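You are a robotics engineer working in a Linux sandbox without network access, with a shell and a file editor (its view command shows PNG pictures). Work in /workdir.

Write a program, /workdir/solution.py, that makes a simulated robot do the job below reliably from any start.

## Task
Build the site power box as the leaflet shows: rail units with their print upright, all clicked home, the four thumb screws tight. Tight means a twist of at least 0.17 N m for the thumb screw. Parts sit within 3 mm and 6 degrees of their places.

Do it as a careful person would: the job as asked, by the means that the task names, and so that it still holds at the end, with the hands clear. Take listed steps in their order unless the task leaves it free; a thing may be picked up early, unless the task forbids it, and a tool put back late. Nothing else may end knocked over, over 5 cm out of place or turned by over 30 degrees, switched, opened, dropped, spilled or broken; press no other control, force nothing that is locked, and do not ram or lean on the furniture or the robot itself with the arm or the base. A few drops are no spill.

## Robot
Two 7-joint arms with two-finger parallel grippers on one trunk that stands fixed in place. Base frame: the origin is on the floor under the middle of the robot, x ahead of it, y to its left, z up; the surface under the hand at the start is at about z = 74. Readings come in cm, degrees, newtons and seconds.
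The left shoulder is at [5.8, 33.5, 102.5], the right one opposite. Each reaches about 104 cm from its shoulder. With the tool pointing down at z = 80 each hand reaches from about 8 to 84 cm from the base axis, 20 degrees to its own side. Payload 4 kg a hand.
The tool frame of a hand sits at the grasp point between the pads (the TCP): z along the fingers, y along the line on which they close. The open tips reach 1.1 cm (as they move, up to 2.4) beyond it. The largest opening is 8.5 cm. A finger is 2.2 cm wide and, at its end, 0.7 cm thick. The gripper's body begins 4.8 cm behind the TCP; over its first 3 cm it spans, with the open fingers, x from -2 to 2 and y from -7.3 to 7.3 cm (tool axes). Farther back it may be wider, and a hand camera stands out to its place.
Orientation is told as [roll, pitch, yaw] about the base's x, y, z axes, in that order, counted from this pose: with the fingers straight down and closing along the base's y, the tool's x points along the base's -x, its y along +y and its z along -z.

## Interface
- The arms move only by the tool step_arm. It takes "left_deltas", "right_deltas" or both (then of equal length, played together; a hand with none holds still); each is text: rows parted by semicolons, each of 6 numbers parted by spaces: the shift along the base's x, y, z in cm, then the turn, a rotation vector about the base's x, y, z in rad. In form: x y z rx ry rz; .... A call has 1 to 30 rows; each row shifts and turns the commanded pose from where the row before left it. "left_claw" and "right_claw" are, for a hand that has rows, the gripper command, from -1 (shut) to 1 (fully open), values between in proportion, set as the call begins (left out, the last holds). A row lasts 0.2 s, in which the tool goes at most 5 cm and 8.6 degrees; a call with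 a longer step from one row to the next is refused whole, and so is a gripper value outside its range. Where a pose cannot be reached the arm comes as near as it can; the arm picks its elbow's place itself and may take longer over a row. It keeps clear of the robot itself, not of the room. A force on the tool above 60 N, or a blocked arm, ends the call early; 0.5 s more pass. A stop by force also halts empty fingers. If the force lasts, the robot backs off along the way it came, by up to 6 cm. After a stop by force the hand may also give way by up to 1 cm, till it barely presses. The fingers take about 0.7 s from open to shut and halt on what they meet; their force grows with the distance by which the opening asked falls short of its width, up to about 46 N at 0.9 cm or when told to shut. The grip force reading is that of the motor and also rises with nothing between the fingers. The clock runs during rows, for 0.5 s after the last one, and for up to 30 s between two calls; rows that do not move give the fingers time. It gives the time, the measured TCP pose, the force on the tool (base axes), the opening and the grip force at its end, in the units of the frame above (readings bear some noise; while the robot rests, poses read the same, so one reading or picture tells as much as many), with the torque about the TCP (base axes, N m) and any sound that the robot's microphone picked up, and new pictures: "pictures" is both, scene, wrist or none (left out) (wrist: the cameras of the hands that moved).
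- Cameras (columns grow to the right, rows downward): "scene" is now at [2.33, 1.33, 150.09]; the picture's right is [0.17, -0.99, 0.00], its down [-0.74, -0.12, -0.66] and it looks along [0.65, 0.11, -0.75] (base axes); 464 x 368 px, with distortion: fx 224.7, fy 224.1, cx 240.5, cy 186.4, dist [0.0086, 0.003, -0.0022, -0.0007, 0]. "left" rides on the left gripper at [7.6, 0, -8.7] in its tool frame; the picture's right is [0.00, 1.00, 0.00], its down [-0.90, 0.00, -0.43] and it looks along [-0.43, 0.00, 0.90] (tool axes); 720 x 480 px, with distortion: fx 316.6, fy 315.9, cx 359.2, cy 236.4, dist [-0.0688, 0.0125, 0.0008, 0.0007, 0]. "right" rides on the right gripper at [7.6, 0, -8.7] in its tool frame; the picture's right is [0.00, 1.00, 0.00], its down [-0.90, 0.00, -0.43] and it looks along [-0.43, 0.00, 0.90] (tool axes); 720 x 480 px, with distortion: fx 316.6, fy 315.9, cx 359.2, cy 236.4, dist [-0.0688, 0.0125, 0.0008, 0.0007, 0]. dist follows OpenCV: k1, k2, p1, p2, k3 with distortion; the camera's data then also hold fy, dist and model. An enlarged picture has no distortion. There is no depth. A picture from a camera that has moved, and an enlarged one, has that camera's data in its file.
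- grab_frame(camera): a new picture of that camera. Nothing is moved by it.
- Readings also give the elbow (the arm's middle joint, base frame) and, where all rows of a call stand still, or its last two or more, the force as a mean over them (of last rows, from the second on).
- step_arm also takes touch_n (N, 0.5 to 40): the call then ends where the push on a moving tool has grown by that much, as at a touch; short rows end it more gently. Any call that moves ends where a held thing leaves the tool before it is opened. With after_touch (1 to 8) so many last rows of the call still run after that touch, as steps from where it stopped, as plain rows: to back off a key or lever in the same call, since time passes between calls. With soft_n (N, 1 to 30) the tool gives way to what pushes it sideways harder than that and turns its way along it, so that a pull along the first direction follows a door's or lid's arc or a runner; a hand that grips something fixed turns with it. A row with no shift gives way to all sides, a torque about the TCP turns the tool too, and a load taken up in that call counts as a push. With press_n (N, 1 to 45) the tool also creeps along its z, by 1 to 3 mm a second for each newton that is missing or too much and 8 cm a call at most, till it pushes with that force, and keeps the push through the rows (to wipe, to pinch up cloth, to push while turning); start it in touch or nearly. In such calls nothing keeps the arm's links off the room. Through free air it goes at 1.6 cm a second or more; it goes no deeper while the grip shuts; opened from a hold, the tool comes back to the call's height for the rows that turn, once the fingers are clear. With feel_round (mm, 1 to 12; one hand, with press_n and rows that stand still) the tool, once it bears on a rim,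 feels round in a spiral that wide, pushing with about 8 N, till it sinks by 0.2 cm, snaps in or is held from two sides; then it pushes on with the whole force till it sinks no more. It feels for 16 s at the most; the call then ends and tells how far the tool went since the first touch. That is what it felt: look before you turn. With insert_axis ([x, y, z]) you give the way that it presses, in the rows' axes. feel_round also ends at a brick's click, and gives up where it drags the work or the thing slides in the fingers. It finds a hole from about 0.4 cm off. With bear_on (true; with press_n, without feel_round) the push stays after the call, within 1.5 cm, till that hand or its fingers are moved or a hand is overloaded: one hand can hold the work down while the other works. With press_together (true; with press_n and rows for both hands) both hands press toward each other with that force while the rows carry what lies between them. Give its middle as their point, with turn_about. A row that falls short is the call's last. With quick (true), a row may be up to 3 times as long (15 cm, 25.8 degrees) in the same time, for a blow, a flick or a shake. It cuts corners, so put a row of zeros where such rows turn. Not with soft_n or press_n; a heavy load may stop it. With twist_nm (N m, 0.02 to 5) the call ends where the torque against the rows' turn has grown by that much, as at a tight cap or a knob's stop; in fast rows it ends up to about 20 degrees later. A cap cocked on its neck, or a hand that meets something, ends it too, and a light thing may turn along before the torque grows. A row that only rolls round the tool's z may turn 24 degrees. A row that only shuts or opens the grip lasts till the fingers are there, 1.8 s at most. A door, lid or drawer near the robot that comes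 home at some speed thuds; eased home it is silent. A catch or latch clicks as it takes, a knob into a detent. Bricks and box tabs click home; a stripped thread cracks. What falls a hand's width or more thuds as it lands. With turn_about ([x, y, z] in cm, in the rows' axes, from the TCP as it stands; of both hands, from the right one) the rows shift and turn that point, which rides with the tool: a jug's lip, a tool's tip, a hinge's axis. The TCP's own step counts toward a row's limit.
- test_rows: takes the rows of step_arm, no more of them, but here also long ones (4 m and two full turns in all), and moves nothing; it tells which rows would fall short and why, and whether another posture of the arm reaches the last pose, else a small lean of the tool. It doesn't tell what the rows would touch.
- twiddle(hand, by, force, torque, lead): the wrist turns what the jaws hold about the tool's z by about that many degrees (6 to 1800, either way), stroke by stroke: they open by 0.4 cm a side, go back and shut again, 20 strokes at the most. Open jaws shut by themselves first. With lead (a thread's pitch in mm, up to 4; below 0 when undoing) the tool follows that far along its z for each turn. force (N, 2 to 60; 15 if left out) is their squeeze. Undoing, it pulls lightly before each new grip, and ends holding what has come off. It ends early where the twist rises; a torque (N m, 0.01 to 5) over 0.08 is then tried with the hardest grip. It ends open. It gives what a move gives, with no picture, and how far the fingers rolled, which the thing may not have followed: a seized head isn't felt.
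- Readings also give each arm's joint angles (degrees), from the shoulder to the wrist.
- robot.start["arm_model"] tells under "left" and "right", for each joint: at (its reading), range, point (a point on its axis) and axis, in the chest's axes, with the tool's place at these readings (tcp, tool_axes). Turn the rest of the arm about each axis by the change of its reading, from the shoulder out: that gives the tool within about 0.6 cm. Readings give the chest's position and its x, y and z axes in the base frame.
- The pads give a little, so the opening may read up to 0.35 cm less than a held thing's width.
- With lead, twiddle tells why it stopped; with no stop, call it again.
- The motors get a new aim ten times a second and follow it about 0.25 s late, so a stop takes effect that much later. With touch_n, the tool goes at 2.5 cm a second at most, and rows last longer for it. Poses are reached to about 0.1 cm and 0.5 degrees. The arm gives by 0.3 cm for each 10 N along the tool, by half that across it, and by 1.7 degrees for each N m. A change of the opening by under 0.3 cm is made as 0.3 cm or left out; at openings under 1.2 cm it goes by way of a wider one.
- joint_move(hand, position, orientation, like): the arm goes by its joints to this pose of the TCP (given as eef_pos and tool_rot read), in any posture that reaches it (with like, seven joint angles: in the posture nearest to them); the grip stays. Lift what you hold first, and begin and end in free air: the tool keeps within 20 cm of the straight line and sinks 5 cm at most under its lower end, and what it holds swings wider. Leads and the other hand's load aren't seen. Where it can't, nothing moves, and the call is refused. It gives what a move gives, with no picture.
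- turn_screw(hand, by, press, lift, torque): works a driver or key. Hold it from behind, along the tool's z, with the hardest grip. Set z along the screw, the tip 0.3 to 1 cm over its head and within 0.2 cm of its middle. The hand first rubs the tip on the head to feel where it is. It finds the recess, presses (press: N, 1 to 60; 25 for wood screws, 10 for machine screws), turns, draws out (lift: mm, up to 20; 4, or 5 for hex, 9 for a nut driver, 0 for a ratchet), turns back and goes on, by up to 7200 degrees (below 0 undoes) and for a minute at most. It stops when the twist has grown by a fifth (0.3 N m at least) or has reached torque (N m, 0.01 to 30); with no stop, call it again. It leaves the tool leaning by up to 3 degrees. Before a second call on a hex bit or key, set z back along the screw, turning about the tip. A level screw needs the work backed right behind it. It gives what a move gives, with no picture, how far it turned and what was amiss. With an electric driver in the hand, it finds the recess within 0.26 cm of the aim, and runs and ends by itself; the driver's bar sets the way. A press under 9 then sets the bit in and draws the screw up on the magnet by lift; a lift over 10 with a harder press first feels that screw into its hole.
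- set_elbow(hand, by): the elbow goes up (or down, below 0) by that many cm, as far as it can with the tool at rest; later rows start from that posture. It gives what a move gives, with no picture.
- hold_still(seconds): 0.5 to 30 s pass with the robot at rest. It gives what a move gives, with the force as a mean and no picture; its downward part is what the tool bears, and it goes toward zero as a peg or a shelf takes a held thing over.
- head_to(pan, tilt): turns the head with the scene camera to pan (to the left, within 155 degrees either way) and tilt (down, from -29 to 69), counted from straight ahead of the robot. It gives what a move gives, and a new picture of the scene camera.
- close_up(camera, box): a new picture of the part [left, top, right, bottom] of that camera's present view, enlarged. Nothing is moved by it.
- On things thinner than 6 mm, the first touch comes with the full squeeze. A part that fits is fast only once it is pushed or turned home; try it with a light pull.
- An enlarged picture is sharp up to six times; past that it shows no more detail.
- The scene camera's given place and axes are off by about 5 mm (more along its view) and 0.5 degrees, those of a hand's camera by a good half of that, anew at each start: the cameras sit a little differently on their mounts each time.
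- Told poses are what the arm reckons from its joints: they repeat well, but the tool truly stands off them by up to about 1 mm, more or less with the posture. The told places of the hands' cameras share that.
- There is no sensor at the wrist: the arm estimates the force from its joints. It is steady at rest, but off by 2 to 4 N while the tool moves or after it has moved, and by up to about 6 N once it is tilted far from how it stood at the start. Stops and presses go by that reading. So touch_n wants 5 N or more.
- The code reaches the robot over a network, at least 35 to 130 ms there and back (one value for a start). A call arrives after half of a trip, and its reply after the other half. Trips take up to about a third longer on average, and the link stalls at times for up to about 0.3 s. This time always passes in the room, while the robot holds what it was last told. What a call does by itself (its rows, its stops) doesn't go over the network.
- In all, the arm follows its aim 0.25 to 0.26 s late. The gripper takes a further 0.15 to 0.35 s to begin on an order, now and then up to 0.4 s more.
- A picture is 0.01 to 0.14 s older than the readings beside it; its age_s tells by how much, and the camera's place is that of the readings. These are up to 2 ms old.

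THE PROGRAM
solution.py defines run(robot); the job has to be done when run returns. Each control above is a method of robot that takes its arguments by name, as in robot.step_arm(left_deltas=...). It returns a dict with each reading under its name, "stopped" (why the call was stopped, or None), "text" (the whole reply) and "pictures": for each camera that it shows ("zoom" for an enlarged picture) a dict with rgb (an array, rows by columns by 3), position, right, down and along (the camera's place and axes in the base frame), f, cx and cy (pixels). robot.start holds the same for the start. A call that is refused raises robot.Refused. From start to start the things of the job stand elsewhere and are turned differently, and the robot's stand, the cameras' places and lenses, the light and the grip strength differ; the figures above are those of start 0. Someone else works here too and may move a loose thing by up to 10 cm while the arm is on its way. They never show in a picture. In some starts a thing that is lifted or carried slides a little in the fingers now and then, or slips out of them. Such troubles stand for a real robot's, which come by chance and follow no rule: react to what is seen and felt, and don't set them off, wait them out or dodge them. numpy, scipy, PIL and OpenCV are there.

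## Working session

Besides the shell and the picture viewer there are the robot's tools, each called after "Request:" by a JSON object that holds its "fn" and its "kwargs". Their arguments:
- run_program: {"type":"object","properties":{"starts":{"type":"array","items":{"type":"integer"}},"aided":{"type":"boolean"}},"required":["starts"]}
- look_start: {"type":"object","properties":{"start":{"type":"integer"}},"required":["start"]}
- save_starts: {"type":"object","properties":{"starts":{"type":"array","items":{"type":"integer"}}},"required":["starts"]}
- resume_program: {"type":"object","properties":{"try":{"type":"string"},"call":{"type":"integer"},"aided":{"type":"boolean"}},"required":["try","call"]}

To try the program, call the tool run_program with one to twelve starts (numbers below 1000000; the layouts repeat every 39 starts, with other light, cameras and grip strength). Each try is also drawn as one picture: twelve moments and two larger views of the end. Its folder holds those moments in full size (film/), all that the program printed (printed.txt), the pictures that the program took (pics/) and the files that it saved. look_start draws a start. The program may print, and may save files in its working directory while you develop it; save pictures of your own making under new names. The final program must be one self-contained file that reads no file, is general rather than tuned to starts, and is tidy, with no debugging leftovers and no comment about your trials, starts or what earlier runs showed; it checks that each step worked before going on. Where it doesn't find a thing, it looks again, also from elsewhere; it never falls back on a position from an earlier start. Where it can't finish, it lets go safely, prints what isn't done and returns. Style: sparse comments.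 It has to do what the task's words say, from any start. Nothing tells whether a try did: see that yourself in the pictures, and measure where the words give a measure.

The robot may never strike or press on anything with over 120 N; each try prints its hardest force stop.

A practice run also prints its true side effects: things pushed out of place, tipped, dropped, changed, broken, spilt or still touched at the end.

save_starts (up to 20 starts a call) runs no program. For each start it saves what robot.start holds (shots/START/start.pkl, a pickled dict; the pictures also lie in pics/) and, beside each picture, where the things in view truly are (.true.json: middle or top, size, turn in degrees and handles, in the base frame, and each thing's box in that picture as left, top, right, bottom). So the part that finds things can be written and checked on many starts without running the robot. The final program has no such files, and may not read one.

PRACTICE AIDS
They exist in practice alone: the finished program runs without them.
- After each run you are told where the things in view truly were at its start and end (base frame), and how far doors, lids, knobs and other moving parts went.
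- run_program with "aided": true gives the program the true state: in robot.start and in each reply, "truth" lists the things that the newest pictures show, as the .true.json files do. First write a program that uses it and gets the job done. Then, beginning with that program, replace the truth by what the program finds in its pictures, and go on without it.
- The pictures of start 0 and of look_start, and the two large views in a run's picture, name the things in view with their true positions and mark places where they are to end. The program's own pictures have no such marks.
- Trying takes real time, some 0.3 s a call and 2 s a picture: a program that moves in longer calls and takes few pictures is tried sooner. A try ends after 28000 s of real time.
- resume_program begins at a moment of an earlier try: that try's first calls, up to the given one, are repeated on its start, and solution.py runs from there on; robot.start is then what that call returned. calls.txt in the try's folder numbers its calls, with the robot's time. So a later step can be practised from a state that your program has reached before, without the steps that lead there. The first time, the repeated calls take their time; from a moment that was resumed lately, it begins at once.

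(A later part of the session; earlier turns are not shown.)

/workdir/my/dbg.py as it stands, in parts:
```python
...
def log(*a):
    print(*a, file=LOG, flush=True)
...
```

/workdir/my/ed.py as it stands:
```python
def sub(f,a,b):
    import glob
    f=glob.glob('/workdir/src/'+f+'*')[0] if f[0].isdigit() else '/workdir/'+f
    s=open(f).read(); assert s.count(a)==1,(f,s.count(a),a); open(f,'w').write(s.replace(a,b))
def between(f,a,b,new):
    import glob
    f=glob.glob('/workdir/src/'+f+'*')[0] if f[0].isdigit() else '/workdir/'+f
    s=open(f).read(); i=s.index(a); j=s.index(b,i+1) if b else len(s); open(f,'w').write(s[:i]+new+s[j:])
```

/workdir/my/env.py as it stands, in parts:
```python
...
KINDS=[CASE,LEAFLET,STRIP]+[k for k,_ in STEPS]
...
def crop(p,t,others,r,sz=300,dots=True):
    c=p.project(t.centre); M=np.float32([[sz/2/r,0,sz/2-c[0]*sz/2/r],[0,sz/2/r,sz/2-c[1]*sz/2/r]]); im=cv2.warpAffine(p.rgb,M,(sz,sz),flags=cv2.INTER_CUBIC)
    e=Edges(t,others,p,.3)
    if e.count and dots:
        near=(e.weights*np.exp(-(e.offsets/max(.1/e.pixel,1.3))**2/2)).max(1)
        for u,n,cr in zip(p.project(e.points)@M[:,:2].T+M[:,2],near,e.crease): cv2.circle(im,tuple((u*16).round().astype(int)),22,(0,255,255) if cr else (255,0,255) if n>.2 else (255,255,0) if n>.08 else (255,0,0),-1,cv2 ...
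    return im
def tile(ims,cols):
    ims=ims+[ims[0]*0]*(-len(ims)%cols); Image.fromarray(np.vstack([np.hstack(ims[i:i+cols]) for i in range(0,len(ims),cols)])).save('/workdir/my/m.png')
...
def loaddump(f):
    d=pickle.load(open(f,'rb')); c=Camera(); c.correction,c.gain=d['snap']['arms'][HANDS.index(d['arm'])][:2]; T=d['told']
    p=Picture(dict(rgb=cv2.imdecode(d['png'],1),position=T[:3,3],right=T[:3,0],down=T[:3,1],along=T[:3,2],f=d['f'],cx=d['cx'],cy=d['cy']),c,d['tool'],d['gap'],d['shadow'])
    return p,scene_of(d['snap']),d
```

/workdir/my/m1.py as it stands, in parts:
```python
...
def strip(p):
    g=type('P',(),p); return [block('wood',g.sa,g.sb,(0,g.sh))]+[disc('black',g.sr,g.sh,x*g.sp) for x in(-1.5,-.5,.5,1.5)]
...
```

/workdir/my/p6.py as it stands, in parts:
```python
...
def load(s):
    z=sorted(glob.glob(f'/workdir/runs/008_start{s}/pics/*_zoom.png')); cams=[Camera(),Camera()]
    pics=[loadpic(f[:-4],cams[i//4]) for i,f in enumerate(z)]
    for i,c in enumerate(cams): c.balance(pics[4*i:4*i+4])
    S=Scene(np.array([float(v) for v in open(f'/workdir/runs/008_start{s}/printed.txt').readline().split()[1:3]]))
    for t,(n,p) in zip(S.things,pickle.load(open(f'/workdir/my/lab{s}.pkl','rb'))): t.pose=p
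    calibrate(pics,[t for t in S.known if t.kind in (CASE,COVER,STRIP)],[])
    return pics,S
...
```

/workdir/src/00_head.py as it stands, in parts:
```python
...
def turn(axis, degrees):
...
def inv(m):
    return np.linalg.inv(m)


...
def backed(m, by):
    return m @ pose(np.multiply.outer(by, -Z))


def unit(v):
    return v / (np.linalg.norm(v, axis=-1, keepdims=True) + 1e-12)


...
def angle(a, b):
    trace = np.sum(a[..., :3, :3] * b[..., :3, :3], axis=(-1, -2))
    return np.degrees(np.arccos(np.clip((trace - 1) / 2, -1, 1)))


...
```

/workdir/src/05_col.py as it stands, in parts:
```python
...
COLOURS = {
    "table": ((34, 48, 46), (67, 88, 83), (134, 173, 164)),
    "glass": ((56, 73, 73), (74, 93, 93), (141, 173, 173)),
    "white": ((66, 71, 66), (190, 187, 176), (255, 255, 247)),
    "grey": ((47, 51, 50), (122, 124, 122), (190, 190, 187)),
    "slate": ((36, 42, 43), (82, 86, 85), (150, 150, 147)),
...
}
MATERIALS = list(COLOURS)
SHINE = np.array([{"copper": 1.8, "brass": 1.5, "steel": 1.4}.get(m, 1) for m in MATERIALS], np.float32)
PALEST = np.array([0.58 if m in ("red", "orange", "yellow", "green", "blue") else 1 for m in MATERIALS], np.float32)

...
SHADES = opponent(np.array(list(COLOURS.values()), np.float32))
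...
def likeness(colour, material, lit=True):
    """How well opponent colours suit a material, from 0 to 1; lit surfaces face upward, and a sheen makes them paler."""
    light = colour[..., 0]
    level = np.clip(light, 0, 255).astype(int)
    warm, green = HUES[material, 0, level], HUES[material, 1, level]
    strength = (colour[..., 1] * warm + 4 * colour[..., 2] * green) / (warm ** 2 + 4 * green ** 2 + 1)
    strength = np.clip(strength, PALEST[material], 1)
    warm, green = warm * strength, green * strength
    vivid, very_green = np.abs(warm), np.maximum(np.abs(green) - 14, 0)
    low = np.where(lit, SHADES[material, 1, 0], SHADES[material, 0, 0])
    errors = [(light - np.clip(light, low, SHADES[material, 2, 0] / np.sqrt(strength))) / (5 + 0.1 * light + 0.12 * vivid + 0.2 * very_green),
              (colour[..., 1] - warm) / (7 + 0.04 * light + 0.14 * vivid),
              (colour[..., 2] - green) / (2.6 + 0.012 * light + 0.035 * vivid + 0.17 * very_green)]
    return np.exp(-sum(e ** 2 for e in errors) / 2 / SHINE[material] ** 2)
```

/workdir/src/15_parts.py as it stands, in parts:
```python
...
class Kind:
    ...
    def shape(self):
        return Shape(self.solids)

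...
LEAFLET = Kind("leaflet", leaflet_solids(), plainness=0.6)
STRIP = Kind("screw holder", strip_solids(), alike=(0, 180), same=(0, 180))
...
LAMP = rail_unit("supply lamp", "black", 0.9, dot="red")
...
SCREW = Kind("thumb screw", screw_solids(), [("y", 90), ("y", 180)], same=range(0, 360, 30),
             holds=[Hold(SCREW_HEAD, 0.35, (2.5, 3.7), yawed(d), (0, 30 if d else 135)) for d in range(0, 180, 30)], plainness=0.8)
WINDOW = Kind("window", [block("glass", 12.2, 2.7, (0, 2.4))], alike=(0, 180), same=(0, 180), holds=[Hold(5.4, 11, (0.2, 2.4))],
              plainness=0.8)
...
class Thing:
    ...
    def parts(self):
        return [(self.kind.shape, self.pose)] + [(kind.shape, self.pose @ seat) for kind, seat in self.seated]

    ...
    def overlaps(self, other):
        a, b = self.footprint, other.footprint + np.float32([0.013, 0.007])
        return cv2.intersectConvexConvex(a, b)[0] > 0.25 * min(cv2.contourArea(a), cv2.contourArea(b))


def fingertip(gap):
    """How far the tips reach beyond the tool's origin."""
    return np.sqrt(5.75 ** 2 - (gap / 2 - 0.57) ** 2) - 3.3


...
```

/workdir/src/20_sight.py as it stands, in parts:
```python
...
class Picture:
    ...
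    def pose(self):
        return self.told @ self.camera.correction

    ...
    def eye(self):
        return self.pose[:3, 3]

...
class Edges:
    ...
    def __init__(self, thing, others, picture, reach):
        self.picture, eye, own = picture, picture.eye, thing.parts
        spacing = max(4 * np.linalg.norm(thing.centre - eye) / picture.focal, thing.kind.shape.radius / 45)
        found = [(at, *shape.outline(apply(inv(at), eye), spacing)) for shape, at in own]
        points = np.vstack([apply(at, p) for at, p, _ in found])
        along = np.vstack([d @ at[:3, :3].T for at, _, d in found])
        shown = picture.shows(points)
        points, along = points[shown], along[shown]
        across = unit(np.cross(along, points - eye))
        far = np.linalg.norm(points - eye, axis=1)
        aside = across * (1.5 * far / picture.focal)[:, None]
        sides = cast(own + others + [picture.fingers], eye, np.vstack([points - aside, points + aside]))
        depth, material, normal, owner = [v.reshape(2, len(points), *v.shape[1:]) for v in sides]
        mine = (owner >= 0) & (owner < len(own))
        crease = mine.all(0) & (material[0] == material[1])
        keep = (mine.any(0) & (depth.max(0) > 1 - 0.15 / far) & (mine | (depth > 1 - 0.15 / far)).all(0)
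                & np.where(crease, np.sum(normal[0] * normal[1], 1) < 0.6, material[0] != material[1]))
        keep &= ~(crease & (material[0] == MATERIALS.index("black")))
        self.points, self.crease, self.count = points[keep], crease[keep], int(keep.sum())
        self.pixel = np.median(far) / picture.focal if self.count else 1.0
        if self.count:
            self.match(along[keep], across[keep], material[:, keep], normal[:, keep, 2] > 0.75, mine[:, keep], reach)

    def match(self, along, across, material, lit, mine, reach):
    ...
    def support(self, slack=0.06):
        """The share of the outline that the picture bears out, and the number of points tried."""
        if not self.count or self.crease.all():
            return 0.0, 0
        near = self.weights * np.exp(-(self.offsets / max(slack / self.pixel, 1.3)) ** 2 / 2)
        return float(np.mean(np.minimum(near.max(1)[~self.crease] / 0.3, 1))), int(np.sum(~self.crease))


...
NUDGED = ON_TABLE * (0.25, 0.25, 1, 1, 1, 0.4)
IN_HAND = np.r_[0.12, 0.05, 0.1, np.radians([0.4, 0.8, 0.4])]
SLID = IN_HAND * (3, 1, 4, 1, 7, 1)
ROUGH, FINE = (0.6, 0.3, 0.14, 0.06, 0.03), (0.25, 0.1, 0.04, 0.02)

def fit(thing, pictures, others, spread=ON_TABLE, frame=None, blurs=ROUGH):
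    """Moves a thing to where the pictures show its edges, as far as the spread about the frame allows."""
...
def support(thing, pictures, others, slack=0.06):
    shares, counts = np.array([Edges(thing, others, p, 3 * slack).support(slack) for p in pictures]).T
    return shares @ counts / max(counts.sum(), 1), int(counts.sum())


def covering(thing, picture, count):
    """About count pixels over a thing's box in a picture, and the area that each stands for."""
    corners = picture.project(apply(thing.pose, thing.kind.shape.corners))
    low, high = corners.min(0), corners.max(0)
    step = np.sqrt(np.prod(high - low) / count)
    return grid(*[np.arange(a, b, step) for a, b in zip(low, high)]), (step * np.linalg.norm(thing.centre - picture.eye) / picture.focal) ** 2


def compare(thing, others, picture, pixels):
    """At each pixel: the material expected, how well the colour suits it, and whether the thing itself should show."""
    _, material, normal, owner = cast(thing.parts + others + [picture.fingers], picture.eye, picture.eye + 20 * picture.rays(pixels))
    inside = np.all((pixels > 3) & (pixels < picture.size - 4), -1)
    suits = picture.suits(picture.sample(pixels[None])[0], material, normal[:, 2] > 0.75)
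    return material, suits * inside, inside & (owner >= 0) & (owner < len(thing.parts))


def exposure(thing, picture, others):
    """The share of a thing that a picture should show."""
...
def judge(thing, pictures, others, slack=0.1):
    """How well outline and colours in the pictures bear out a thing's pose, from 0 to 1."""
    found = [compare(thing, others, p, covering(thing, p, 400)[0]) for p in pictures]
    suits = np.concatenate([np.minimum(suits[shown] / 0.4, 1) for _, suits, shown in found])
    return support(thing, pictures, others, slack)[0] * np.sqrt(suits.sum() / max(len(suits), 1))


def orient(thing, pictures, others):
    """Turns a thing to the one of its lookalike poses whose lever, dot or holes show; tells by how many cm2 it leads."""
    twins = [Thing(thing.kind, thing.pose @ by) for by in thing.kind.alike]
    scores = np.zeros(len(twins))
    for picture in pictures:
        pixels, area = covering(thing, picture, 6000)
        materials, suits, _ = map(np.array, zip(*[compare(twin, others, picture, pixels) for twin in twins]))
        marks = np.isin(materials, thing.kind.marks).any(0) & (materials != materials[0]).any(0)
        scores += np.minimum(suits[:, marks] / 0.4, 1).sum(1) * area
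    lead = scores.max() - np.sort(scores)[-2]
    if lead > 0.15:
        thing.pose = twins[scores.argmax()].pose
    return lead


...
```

```bash
cd /workdir; grep -h "  hold" runs/018_start*/log.txt | wc -l; for r in runs/018_start*; do echo $r; python - $r <<'E'
import sys,re,numpy as np
last='';n=0
for l in open(sys.argv[1]+'/log.txt'):
    m=re.match(r'#(\d+)',l)
    if m:n=m[1]
    if l.startswith('TAKE'): last=l[5:50]
    if l.startswith('  hold'):
        v=[np.array(x.split(),float) for x in re.findall(r'\[(.*?)\]',l)]
        if np.abs(v[0]).max()>.22 or np.abs(v[1]).max()>2.2 or (len(v)>2 and np.abs(v[2]).max()>.35): print('  ',n,last,l.strip())
E
done | cut -c1-170
```

```text
199
runs/018_start40
   139 earth leakage trip right cost 10.5 w8.0 tilt  hold 0.94 [ 0.06 -0.03  0.43] [ 0.1 -3.7  0. ] e[-0.1  0.   0.1]
   216 supply lamp right cost 2.2 w4.5 tilt 15/15 [  hold 0.48 [ 0.27  0.02 -0.11] [ 0.3  0.5 -0.6] e[-0.1  0.   0.2]
   274 circuit breaker right cost 1.1 w4.5 tilt 0/0  hold 0.98 [ 0.21 -0.05  0.6 ] [0.1 0.4 0. ] e[-0.1  0.  -0.1]
   351 earth block right cost 6.9 w4.5 tilt 45/45 [  hold 0.84 [0.1  0.   0.27] [ 0.1 -0.5 -0.1] e[-0.  -0.  -0.1]
runs/018_start44
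   48 busbar left cost 2.1 w1.0 tilt 0/0 [47.96 18. hold 0.63 [ 0.27  0.03 -0.12] [-0.3  0.1 -0.2] e[-0.  -0.4  0. ]
   62 main switch right cost 8.0 w4.5 tilt 60/30 [  hold 0.67 [ 0.27 -0.08  0.13] [ 0.5  0.3 -0.1] e[ 0.1 -0.1 -0. ]
   343 earth block right cost 7.4 w4.5 tilt 45/45 [  hold 0.85 [ 0.27 -0.04  0.18] [ 0.2  0.4 -0.2] e[ 0.1 -0.1 -0. ]
   451 cover left cost 1.9 w1.3 tilt 15/15 [73.84 51 hold 0.93 [-0.16  0.07  0.37] [ 0.2 -0.1  0.1] e[0.1 0.  0.1]
runs/018_start47
   709 yellow outlet left cost 4.4 w4.4 tilt 35/45 [ hold 0.41 [ 0.29 -0.04  0.09] [-0.  -0.1 -0.3] e[-1.9 -0.1  0.1]
   721 yellow outlet left cost 1.1 w4.4 tilt 0/0 [48 hold 0.76 [-0.38  0.   -0.04] [0.4 0.5 0.1] e[ 0.  0. -0.]
runs/018_start48
   484 thumb screw right cost 5.2 w2.2 tilt 15/15 [  hold 0.91 [ 0.16 -0.06 -0.23] [-0.   1.2 -0.1]
runs/018_start50
   69 main switch right cost 8.0 w4.5 tilt 30/60 [  hold 0.87 [0.01 0.11 0.28] [ 0.3 -1.1  0. ] e[-0.   0.1 -0.1]
   163 surge arrester right cost 1.1 w4.5 tilt 0/0 [ hold 0.96 [0.03 0.01 0.34] [-0.1  0.4 -0.1] e[0.1 0.  0.1]
   256 circuit breaker right cost 7.4 w4.4 tilt 15/1 hold 0.85 [-0.3  -0.07 -0.11] [-0.5 -0.7  1. ] e[ 0.  -0.1  0. ]
   280 circuit breaker right cost 1.1 w4.5 tilt 0/0  hold 0.99 [0.05 0.01 0.55] [0.2 2.2 0. ] e[0.1 0.  0.1]
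   396 yellow outlet right cost 1.4 w4.4 tilt 0/0 [  hold 0.90 [-0.02  0.1   0.42] [0.2 0.3 0.1] e[ 0.   0.1 -0. ]
   409 blue outlet right cost 5.1 w4.4 tilt 10/10 [  hold 0.27 [ 0.01 -0.04  0.07] [0.  0.3 0. ] e[ 0.2 -0.   1.9]
   414 blue outlet right cost 5.1 w4.4 tilt 10/10 [  hold 0.35 [-0.21  0.01 -0.04] [ 0.   0.4 -0. ] e[ 0.1 -0.1  1.1]
   419 blue outlet right cost 5.1 w4.4 tilt 10/10 [  hold 0.37 [-0.1   0.01  0.05] [-0.   0.5  0.1] e[ 0.  -0.1  1. ]
   424 blue outlet right cost 5.1 w4.4 tilt 10/10 [  hold 0.36 [0.03 0.05 0.04] [-0.   0.5 -0. ] e[ 0.1 -0.2  1. ]
   452 blue outlet right cost 4.8 w4.4 tilt 35/45 [  hold 0.77 [ 0.05 -0.03  0.24] [0.  4.2 0. ] e[ 0.  -0.1  0.1]
runs/018_start52
runs/018_start53
runs/018_start55
   193 supply lamp right cost 8.3 w4.4 tilt 15/15 [  hold 0.67 [-0.43 -0.1  -0.19] [-0.4 -0.9  0.8] e[-0.1 -0.1  0. ]
```

```bash
cd /workdir; cat > my/j1.py <<'E'
import glob,pickle,sys,numpy as np
for r in sorted(glob.glob('/workdir/runs/018_start*')):
    seen={}; out=[]
    for f in sorted(glob.glob(r+'/p[0-9]*.pkl'),key=lambda f:int(f.split('/p')[-1][:-4])):
        d=pickle.load(open(f,'rb'))
        if not d['truth']: continue
        for t in d['truth']:
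            n=t['name']; c=np.array(t['centre'])
            if 'breaker' in n or 'blue site' in n: continue
            if n in seen and abs(c[2]-seen[n][2])<.1 and np.linalg.norm(c-seen[n])>.6 and c[2]<79: out.append('%s@%s %s'%(n[-9:],f.split('/p')[-1][:-4],(c-seen[n]).round(1)[:2]))
            seen[n]=c
    print(r[-2:],out)
print(d['truth'][0])
E
python my/j1.py
```

```text
40 ['kage trip@134 [-0.5  1.2]']
44 [' arrester@132 [-0.7  0.3]']
47 ['in switch@067 [-0.7  1.1]', 'in switch@221 [ 1.9 -9.2]', 'kage trip@418 [-0.6  1. ]']
48 ['box cover@065 [-1.3  7.3]', 'pply lamp@172 [-0.7 -0.2]', 'pply lamp@182 [ 0.5 -0.4]']
50 [' arrester@117 [0.8 0.9]', ' arrester@121 [-0.9  0.2]', ' arrester@156 [-0.7  4.4]']
52 []
53 []
55 ['ral block@301 [ 2.7 -4.7]']
{'name': 'power box case', 'centre': [59.0, 23.2, 76.7], 'size': [29.0, 18.4, 5.4], 'yaw': 68.0, 'tilt': 0, 'foot_top_z': [74.0, 79.4]}
```

```bash
cd /workdir; cat > my/b1.py <<'E'
import sys
exec(open('/workdir/my/env.py').read())
rng=np.random.default_rng(0); rows=[]
def feats(t,p,others):
    share=exposure(t,p,others)
    if share*(2 if t.kind.shape.radius>10 else 1)<.35: return None
    tr=copy.copy(t); fit(tr,[p],others,NUDGED)
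    m,su,sh=compare(tr,others,p,covering(tr,p,400)[0]); 
    sup,n=support(tr,[p],others,.1)
    col=np.minimum(su[sh]/.4,1).mean() if sh.any() else 0
    ray=unit(t.centre-p.eye)
    return share,sup,col,-ray[2],np.linalg.norm(t.centre-p.eye),n,np.linalg.norm(tr.centre-t.centre)
for r in sys.argv[2:]:
    for f in sorted(glob.glob(f'/workdir/runs/018_start{r}/p[0-9]*.pkl')):
        d=pickle.load(open(f,'rb'))
        if d['shadow']<1 or not d['truth']: continue
        p,S,d=loaddump(f); carried=[(KINDS[d['held']].shape,d['tool']@d['hold'])] if d['held'] else []
        focus=d['tool'][:3,3]-6*Z
        for t in S.known:
            if t.kind is LEAFLET or np.linalg.norm(t.centre-focus)>15+t.kind.shape.radius: continue
            if t.kind not in (SCREW,WINDOW,STRIP) and min(np.linalg.norm(q['centre']-t.centre) for q in d['truth'])>.6: continue
            others=S.parts(t)+carried
            v=feats(t,p,others)
            if v is None: continue
            rows.append((1,t.kind.name,f[18+1:],v))
            if rng.random()<.6:
                n=copy.copy(t); a=rng.random()*6.28; n.pose=pose(rng.uniform(2,9)*np.array([np.cos(a),np.sin(a),0]))@t.pose
                if not any(n.overlaps(o) for o in S.known if o is not t):
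                    v=feats(n,p,others)
                    if v is not None: rows.append((0,t.kind.name,f[19:],v+(np.linalg.norm(n.centre-t.centre),)))
pickle.dump(rows,open(sys.argv[1],'wb'))
E
export OMP_NUM_THREADS=1 OPENBLAS_NUM_THREADS=1; time (python my/b1.py /tmp/ba.pkl 40 44 47 52 & python my/b1.py /tmp/bb.pkl 48 50 55 53; wait)
cat > my/b2.py <<'E'
import pickle,numpy as np
R=pickle.load(open('/tmp/ba.pkl','rb'))+pickle.load(open('/tmp/bb.pkl','rb'))
for k in dict.fromkeys(r[1] for r in R):
    o=k[:10].ljust(11)
    for lab,qs in ((1,[0,1,5,50]),(0,[50,90,99,100])):
        v=np.array([r[3][:7] for r in R if r[1]==k and r[0]==lab])
        if len(v): o+=' n%4d m'%len(v)+str(np.percentile(v[:,1]*np.sqrt(v[:,2]),qs).round(2))+' s'+str(np.percentile(v[:,1],qs).round(2))
    print(o)
bad=sorted([r for r in R if r[0] and r[3][1]*r[3][2]**.5<.42],key=lambda r:r[3][1]*r[3][2]**.5)
print(len(bad))
for r in bad[:25]: print(r[1][:8],r[2],np.round(r[3],2))
E
python my/b2.py
```

```text
cable glan  n   8 m[0.85 0.85 0.85 0.89] s[0.88 0.88 0.88 0.93] n   2 m[0.08 0.14 0.15 0.16] s[0.13 0.21 0.23 0.23]
busbar      n  12 m[0.43 0.44 0.46 0.54] s[0.6  0.6  0.61 0.65] n   3 m[0.02 0.06 0.08 0.08] s[0.06 0.13 0.15 0.15]
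window      n  87 m[0.53 0.61 0.83 0.88] s[0.62 0.65 0.83 0.89] n  48 m[0.2  0.7  0.77 0.78] s[0.29 0.71 0.78 0.79]
case        n 296 m[0.49 0.56 0.65 0.79] s[0.49 0.6  0.7  0.82] n  85 m[0.17 0.33 0.54 0.54] s[0.23 0.43 0.58 0.59]
thumb scre  n 284 m[0.53 0.6  0.73 0.89] s[0.73 0.74 0.78 0.9 ] n 122 m[0.08 0.34 0.79 0.94] s[0.16 0.42 0.8  1.  ]
screw hold  n 116 m[0.46 0.56 0.69 0.96] s[0.56 0.63 0.77 0.98] n  51 m[0.14 0.69 0.83 0.86] s[0.2  0.77 0.85 0.86]
main switc  n 198 m[0.63 0.69 0.72 0.81] s[0.72 0.74 0.77 0.85] n 105 m[0.08 0.19 0.26 0.28] s[0.15 0.27 0.35 0.36]
earth leak  n  33 m[0.73 0.75 0.79 0.94] s[0.75 0.77 0.83 0.94] n  21 m[0.05 0.26 0.46 0.5 ] s[0.11 0.29 0.52 0.58]
neutral bl  n  54 m[0.71 0.72 0.74 0.94] s[0.73 0.74 0.77 0.94] n  23 m[0.04 0.22 0.71 0.83] s[0.1  0.29 0.74 0.86]
surge arre  n  37 m[0.7  0.71 0.77 0.94] s[0.73 0.75 0.79 0.95] n  22 m[0.05 0.23 0.41 0.43] s[0.1  0.31 0.47 0.49]
circuit br  n 304 m[0.35 0.59 0.67 0.89] s[0.42 0.66 0.74 0.91] n 147 m[0.09 0.22 0.33 0.38] s[0.15 0.31 0.39 0.46]
blue outle  n  93 m[0.57 0.58 0.67 0.83] s[0.63 0.65 0.72 0.87] n  36 m[0.05 0.14 0.66 0.92] s[0.1  0.2  0.71 0.97]
supply lam  n  31 m[0.33 0.37 0.45 0.77] s[0.45 0.47 0.54 0.82] n  12 m[0.02 0.09 0.1  0.1 ] s[0.08 0.14 0.2  0.21]
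earth bloc  n  45 m[0.77 0.8  0.84 0.95] s[0.8  0.82 0.86 0.97] n  19 m[0.04 0.25 0.87 1.  ] s[0.09 0.3  0.88 1.  ]
yellow out  n  67 m[0.67 0.67 0.75 0.87] s[0.7  0.71 0.78 0.89] n  28 m[0.03 0.2  0.34 0.38] s[0.11 0.26 0.4  0.44]
cover       n  84 m[0.76 0.79 0.81 0.86] s[0.77 0.79 0.81 0.86] n  39 m[0.07 0.3  0.62 0.62] s[0.13 0.38 0.64 0.65]
2
supply l tart48/p208.pkl [  1.     0.45   0.56   0.98  22.12 177.     0.89]
circuit  tart55/p194.pkl [ 0.38  0.42  0.7   0.67 20.64 32.    0.05]
real	2m37.178s
user	4m44.799s
sys	0m6.423s
```

```bash
cd /workdir; cat > my/b3.py <<'E'
exec(open('/workdir/my/env.py').read())
ims=[]
for f,k in (('018_start48/p208',LAMP),('018_start40/p216',None),('018_start50/p409',None)):
    p,S,d=loaddump('runs/'+f+'.pkl')
    if k:
        t=next(t for t in S.known if t.kind is k); o=S.parts(t); ims.append(crop(p,t,o,150,400)); print(judge(t,[p],o))
        fit(t,[p],o,NUDGED); ims.append(crop(p,t,o,150,400)); print(judge(t,[p],o))
    else:
        t=Thing(KINDS[d['held']],d['tool']@d['hold']); ims.append(crop(p,t,S.parts(),220,400))
tile(ims,4)
E
python my/b3.py
```

```text
0.3668226358915069
0.33329276715290485Traceback (most recent call last):
  File "/workdir/my/b3.py", line 4, in <module>
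    p,S,d=loaddump('runs/'+f+'.pkl')
          ~~~~~~~~^^^^^^^^^^^^^^^^^^
  File "<string>", line 55, in loaddump
FileNotFoundError: [Errno 2] No such file or directory: 'runs/018_start40/p216.pkl'
```

View /workdir/my/m.png

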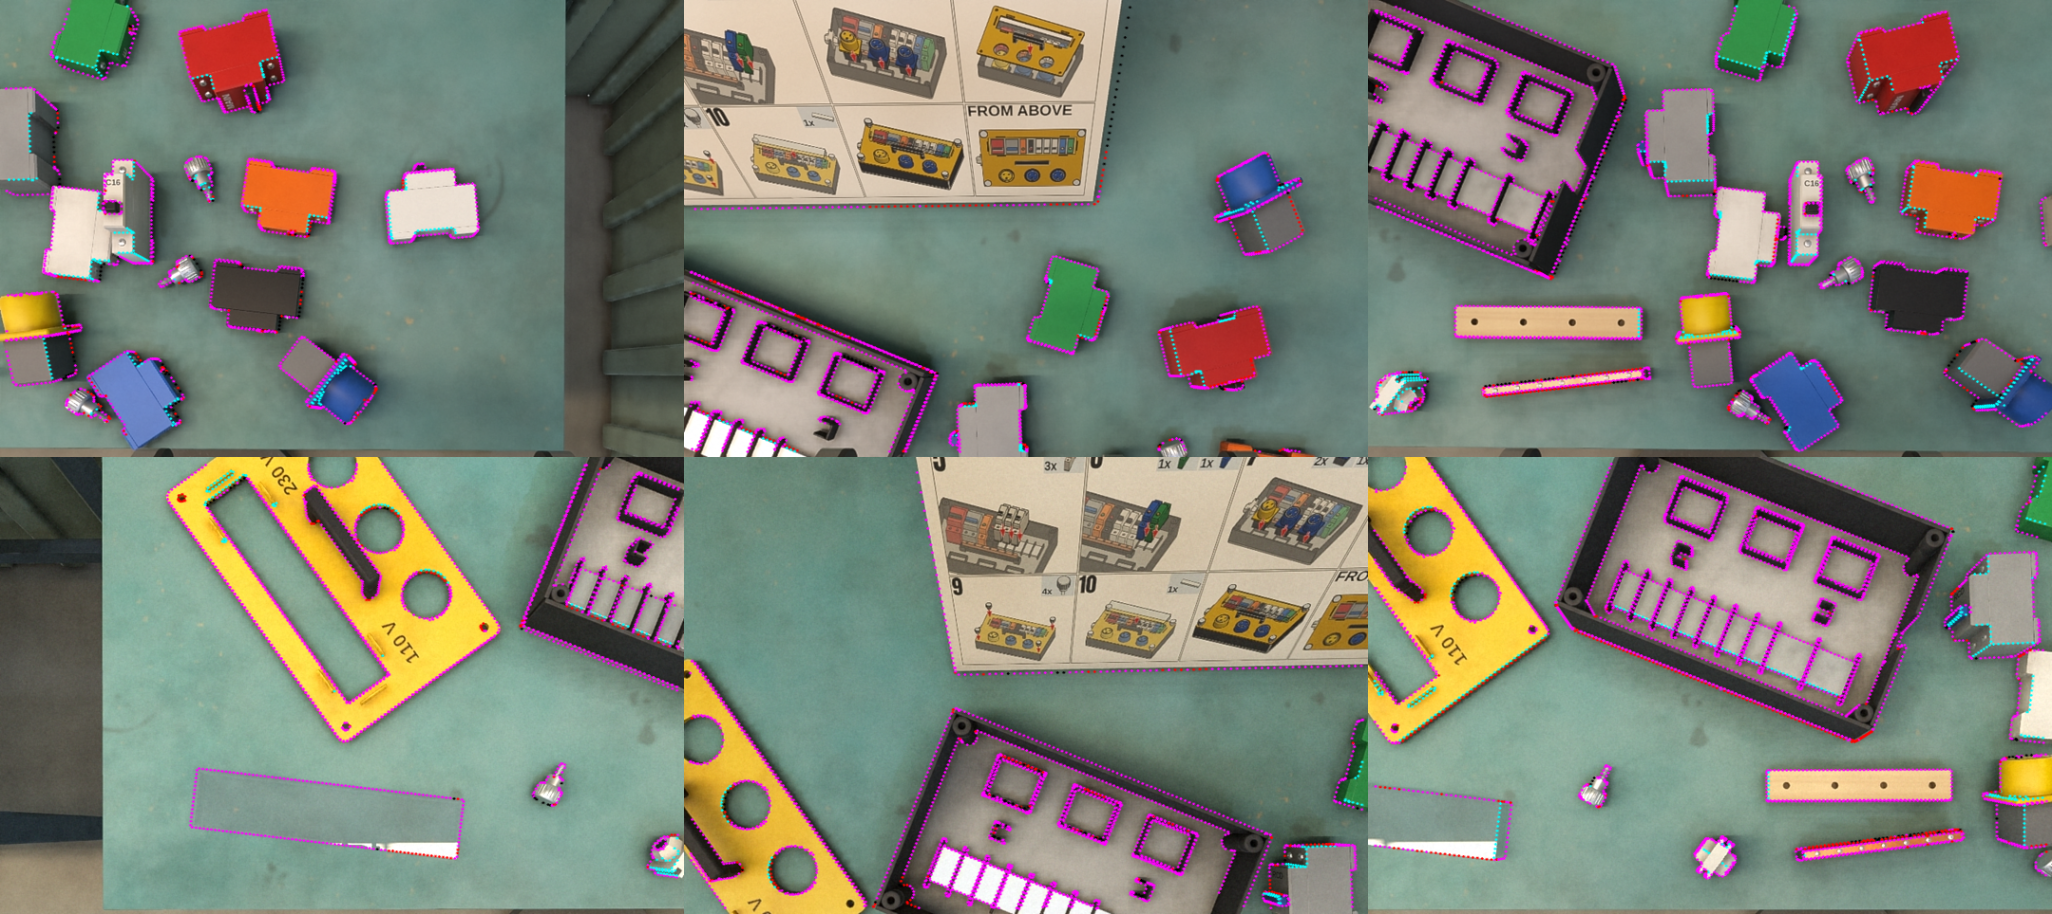

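```bash
cd /workdir; sed -i 's#start40/p216#start40/p217#; s#start50/p409#start50/p410#' my/b3.py; python my/b3.py
```

```text
0.3668226358915069
0.33329276715290485
```

View /workdir/my/m.png

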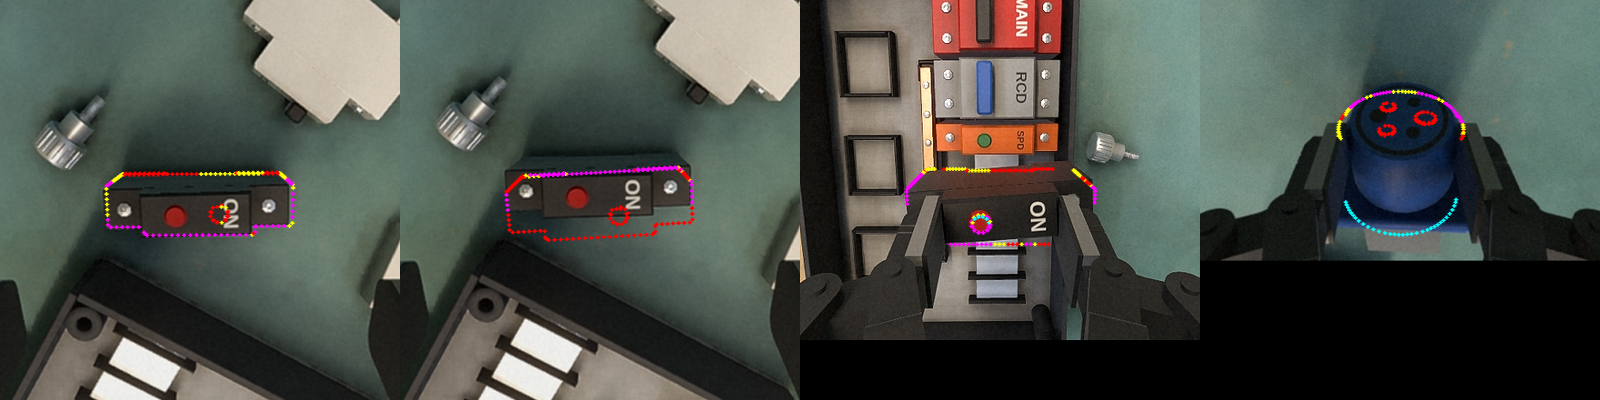

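```bash
cd /workdir/my; python - <<'E'
from ed import *
sub('05','''    errors = [(light - np.clip(light, low, SHADES[material, 2, 0] / np.sqrt(strength))) / (5 + 0.1 * light + 0.12 * vivid + 0.2 * very_green),
              (colour[..., 1] - warm) / (7 + 0.04 * light + 0.14 * vivid),
              (colour[..., 2] - green) / (2.6 + 0.012 * light + 0.035 * vivid + 0.17 * very_green)]''',
'''    mirroring = np.where(np.equal(material, BLACK) & np.logical_not(lit), np.clip((60 - light) / 15, 0, 1), 0)
    errors = [(light - np.clip(light, low, SHADES[material, 2, 0] / np.sqrt(strength))) / (5 + 0.1 * light + 0.12 * vivid + 0.2 * very_green),
              (colour[..., 1] - warm) / (7 + 0.04 * light + 0.14 * vivid + 10 * mirroring),
              (colour[..., 2] - green) / (2.6 + 0.012 * light + 0.035 * vivid + 0.17 * very_green + 3 * mirroring)]''')
sub('05','MATERIALS = list(COLOURS)\n','MATERIALS = list(COLOURS)\nBLACK = MATERIALS.index("black")\n')
sub('20','(material[0] == MATERIALS.index("black"))','(material[0] == BLACK)')
E
cd ..; cat > my/b4.py <<'E'
import sys
exec(open('/workdir/my/env.py').read())
for r in sys.argv[1:]:
    for f in sorted(glob.glob(f'/workdir/runs/018_start{r}/p[0-9]*.pkl')):
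        d=pickle.load(open(f,'rb'))
        if d['shadow']<1 or not d['truth']: continue
        p,S,d=loaddump(f); carried=[(KINDS[d['held']].shape,d['tool']@d['hold'])] if d['held'] else []
        for t in S.known:
            if t.kind is LAMP and exposure(t,p,S.parts(t)+carried)>.5:
                o=S.parts(t)+carried; q=min(d['truth'],key=lambda q:np.linalg.norm(q['centre']-t.centre)); out=[]
                for b in (FINE,ROUGH):
                    c=copy.copy(t); fit(c,[p],o,NUDGED,blurs=b); out.append('%.2f e%.2f'%(judge(c,[p],o),np.linalg.norm(q['centre']-c.centre)))
                print(r,f[-7:-4],*out,end=' | ')
E
python my/b4.py 40 44 47 48 50 55
```

```text
40 147 0.71 e0.07 0.71 e0.07 | 40 186 0.67 e0.07 0.67 e0.07 | 40 199 0.90 e0.25 0.90 e0.25 | 40 211 0.63 e0.18 0.63 e0.18 | 44 057 0.67 e0.18 0.67 e0.18 | 44 090 0.90 e0.21 0.90 e0.21 | 44 096 0.89 e0.15 0.89 e0.15 | 44 124 0.86 e0.09 0.86 e0.09 | 44 132 0.90 e0.07 0.90 e0.07 | 44 136 0.86 e0.17 0.86 e0.17 | 44 148 0.87 e0.16 0.87 e0.16 | 44 175 0.93 e0.16 0.93 e0.16 | 47 391 0.85 e0.21 0.82 e0.43 | 47 396 0.88 e0.19 0.88 e0.19 | 47 499 0.97 e0.06 0.97 e0.06 | 47 512 0.73 e0.07 0.73 e0.07 | 48 088 0.97 e0.11 0.97 e0.11 | 48 159 0.87 e0.04 0.87 e0.04 | 48 163 0.83 e0.06 0.83 e0.06 | 48 168 0.85 e0.04 0.85 e0.04 | 48 172 0.87 e0.10 0.87 e0.10 | 48 176 0.94 e0.04 0.94 e0.04 | 48 182 0.96 e0.09 0.96 e0.09 | 48 195 0.85 e0.10 0.85 e0.10 | 48 208 0.64 e0.10 0.47 e0.31 | 48 212 0.74 e0.11 0.74 e0.11 | 48 216 0.75 e0.08 0.75 e0.08 | 50 171 0.80 e0.13 0.80 e0.12 | 50 185 0.78 e0.06 0.78 e0.06 | 55 173 0.90 e0.13 0.90 e0.13 | 55 178 0.93 e0.13 0.93 e0.13 | 55 183 0.95 e0.14 0.95 e0.14 | 55 188 0.91 e0.15 0.91 e0.15 | 55 200 0.85 e0.15 0.85 e0.15 | 55 213 0.94 e0.18 0.94 e0.18 | 
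```

```bash
cd /workdir/my; python - <<'E'
from ed import *
sub('20','''def orient(thing, pictures, others):''','''def refit(thing, pictures, others, near, far, frame=None, changes=(np.eye(4),)):
    """Fits within the near spread; if that is doubtful and a wider fit from a changed pose is clearly better, takes that."""
    start, frame = thing.pose, pose(thing.centre) if frame is None else frame
    fit(thing, pictures, others, near, frame, FINE)
    merit = best = judge(thing, pictures, others)
    for change in changes if merit < 0.72 else ():
        trial = copy.copy(thing)
        trial.pose = frame @ change @ inv(frame) @ start
        fit(trial, pictures, others, far, frame)
        found = judge(trial, pictures, others)
        if found > max(best, merit + 0.12, 0.5):
            thing.pose, best = trial.pose, found
    return best


def orient(thing, pictures, others):''')
sub('20','''SLID = IN_HAND * (3, 1, 4, 1, 7, 1)
''','''SLID = IN_HAND * (2, 1, 4, 1, 7, 1)
SLIDES = [pose((0, 0, out), turn("y", degrees)) for out in (0, 0.8) for degrees in (0, -12, 12, -25, 25, -40, 40)]
''')
E
cd ..; cat > my/b5.py <<'E'
import sys
exec(open('/workdir/my/env.py').read())
rng=np.random.default_rng(1); rows=[]
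for r in sys.argv[2:]:
    for f in sorted(glob.glob(f'/workdir/runs/018_start{r}/p[0-9]*.pkl')):
        d=pickle.load(open(f,'rb'))
        if not d['held'] or d['shadow']<1: continue
        p,S,d=loaddump(f); k=KINDS[d['held']]; o=S.parts(); pads=backed(d['tool'],1-fingertip(d['gap']))
        t0=Thing(k,d['tool']@d['hold']); fit(t0,[p],o,IN_HAND,pads,FINE); m0=judge(t0,[p],o)
        t=Thing(k,d['tool']@d['hold']); m=refit(t,[p],o,IN_HAND,SLID,pads,SLIDES)
        q=min(d['truth'],key=lambda q:np.linalg.norm(q['centre']-t.centre))
        if m!=m0: print(r,f[-7:-4],k.name[:7],'%.2f->%.2f'%(m0,m),(t0.centre-q['centre']).round(1),(t.centre-q['centre']).round(1),'a%.0f'%angle(t.pose,t0.pose))
        if m0>.5 and rng.random()<.6:
            a,dz=rng.uniform(-1,1)*rng.choice([6,25]),rng.uniform(0,1)
            s=Thing(k,pads@inv(pose((0,0,dz),turn('y',a)))@inv(pads)@t.pose); m2=refit(s,[p],o,IN_HAND,SLID,pads,SLIDES)
            rows.append((k.name,a,dz,m,m2,np.linalg.norm(s.centre-t.centre),angle(s.pose,t.pose),np.linalg.norm((s.pose[:2,3]-t.pose[:2,3]))))
pickle.dump(rows,open(sys.argv[1],'wb'))
E
export OMP_NUM_THREADS=1 OPENBLAS_NUM_THREADS=1; time (python my/b5.py /tmp/ba.pkl 40 44 47 52 & python my/b5.py /tmp/bb.pkl 48 50 55 53; wait)
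cat > my/b6.py <<'E'
import pickle,numpy as np
R=pickle.load(open('/tmp/ba.pkl','rb'))+pickle.load(open('/tmp/bb.pkl','rb'))
bad=[r for r in R if r[7]>.25 or r[6]>3.5]
print(len(R),len(bad))
for r in bad: print(r[0][:8],np.round(r[1:],2))
E
python my/b6.py
```

```text
48 222 supply  0.65->0.85 [ 0.1  0.1 -0.1] [ 0.1 -1.4 -0.5] a25
50 358 earth b 0.70->0.86 [0. 0. 0.] [ 0.   0.4 -0.1] a7
50 410 blue ou 0.28->0.59 [ 0.2 -0.   1.9] [-0. -0. -0.] a16
55 494 thumb s 0.71->0.94 [-2.8  4.   6.9] [-2.4  4.8  6.8] a31
40 217 supply  0.53->0.84 [-0.1  0.   0.2] [-0.1 -1.2  0.1] a24
44 103 earth l 0.66->0.78 [ 0.1 -0.2  0.1] [ 0.1 -0.1  0.1] a4
44 291 neutral 0.48->0.80 [ 0.1 -0.1  0.1] [ 0.1  0.3 -0. ] a7
44 482 thumb s 0.72->0.92 [ 3.7 -2.8  6.9] [ 3.7 -3.7  6.7] a31
47 569 circuit 0.43->0.89 [ 0.1 -0.1  0.1] [ 0.1 -0.2  1.9] a39
47 657 neutral 0.65->0.87 [ 0.1 -0.  -0. ] [ 0.1  0.4 -0.1] a7
47 710 yellow  0.45->0.89 [-1.9 -0.2  0.1] [-0.1 -0.  -0. ] a3
47 865 thumb s 0.71->0.85 [ 3.9 -2.8  6.9] [ 4.3 -2.8  6.9] a14
105 24
circuit  [7.07 0.59 0.95 0.9  0.17 5.56 0.16]
cable gl [17.76  0.88  0.64  0.66  0.06  4.37  0.08]
busbar [-1.13e+01  1.00e-02  7.20e-01  7.50e-01  2.40e-01  9.92e+00  4.30e-01]
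circuit  [3.91 0.38 0.78 0.79 0.26 5.21 0.56]
thumb sc [-2.58  0.37  0.84  0.98  0.2   3.72  0.29]
surge ar [-17.55   0.96   0.75   0.91   0.37   6.98   0.73]
circuit  [5.7  0.69 0.99 0.89 0.21 3.99 0.18]
circuit  [-9.55  0.4   0.85  0.8   0.34  8.42  0.83]
circuit  [-5.93  0.5   0.98  0.72  0.26  4.14  0.18]
earth bl [-14.54   0.91   0.63   0.76   0.44   7.55   0.81]
blue out [-6.41  0.13  0.92  0.83  0.09  4.36  0.37]
cable gl [14.14  0.08  0.58  0.54  0.09 13.5   0.33]
main swi [3.29 0.53 0.81 0.73 0.67 2.17 0.34]
cable gl [ 5.41  0.95  0.57  0.58  0.11 10.45  0.2 ]
supply l [-11.16   0.16   0.85   0.87   0.06   8.43   0.45]
circuit  [-4.61  0.78  0.99  0.72  0.55  5.3   0.32]
circuit  [7.07 0.59 0.8  0.77 0.17 7.11 0.26]
thumb sc [-0.89  0.89  0.96  0.8   0.8   0.53  0.69]
thumb sc [4.48 0.67 0.86 0.73 0.6  4.37 0.49]
earth bl [ 0.92  0.97  0.84  0.9   1.99 41.48  1.76]
blue out [-10.24   0.12   0.94   0.74   0.25   9.36   0.86]
busbar [-5.38  0.23  0.76  0.78  0.07  4.05  0.16]
supply l [-14.54   0.91   0.91   0.99   0.38   5.36   0.07]
thumb sc [-17.8    0.28   0.86   0.83   0.5   17.66   0.69]
real	0m54.089s
user	1m45.622s
sys	0m0.602s
```

```bash
cd /workdir; cat > my/b3.py <<'E'
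exec(open('/workdir/my/env.py').read())
a,b=[],[]
for f in ('48/p222','50/p358','55/p494','44/p291','47/p569','47/p710'):
    p,S,d=loaddump('runs/018_start'+f+'.pkl'); k=KINDS[d['held']]; o=S.parts(); pads=backed(d['tool'],1-fingertip(d['gap']))
    t0=Thing(k,d['tool']@d['hold']); fit(t0,[p],o,IN_HAND,pads,FINE)
    t=Thing(k,d['tool']@d['hold']); m=refit(t,[p],o,IN_HAND,SLID,pads,SLIDES)
    a.append(crop(p,t0,o,130,320)); b.append(crop(p,t,o,130,320))
tile(a+b,6)
E
python my/b3.py
```

```text
(no output)
```

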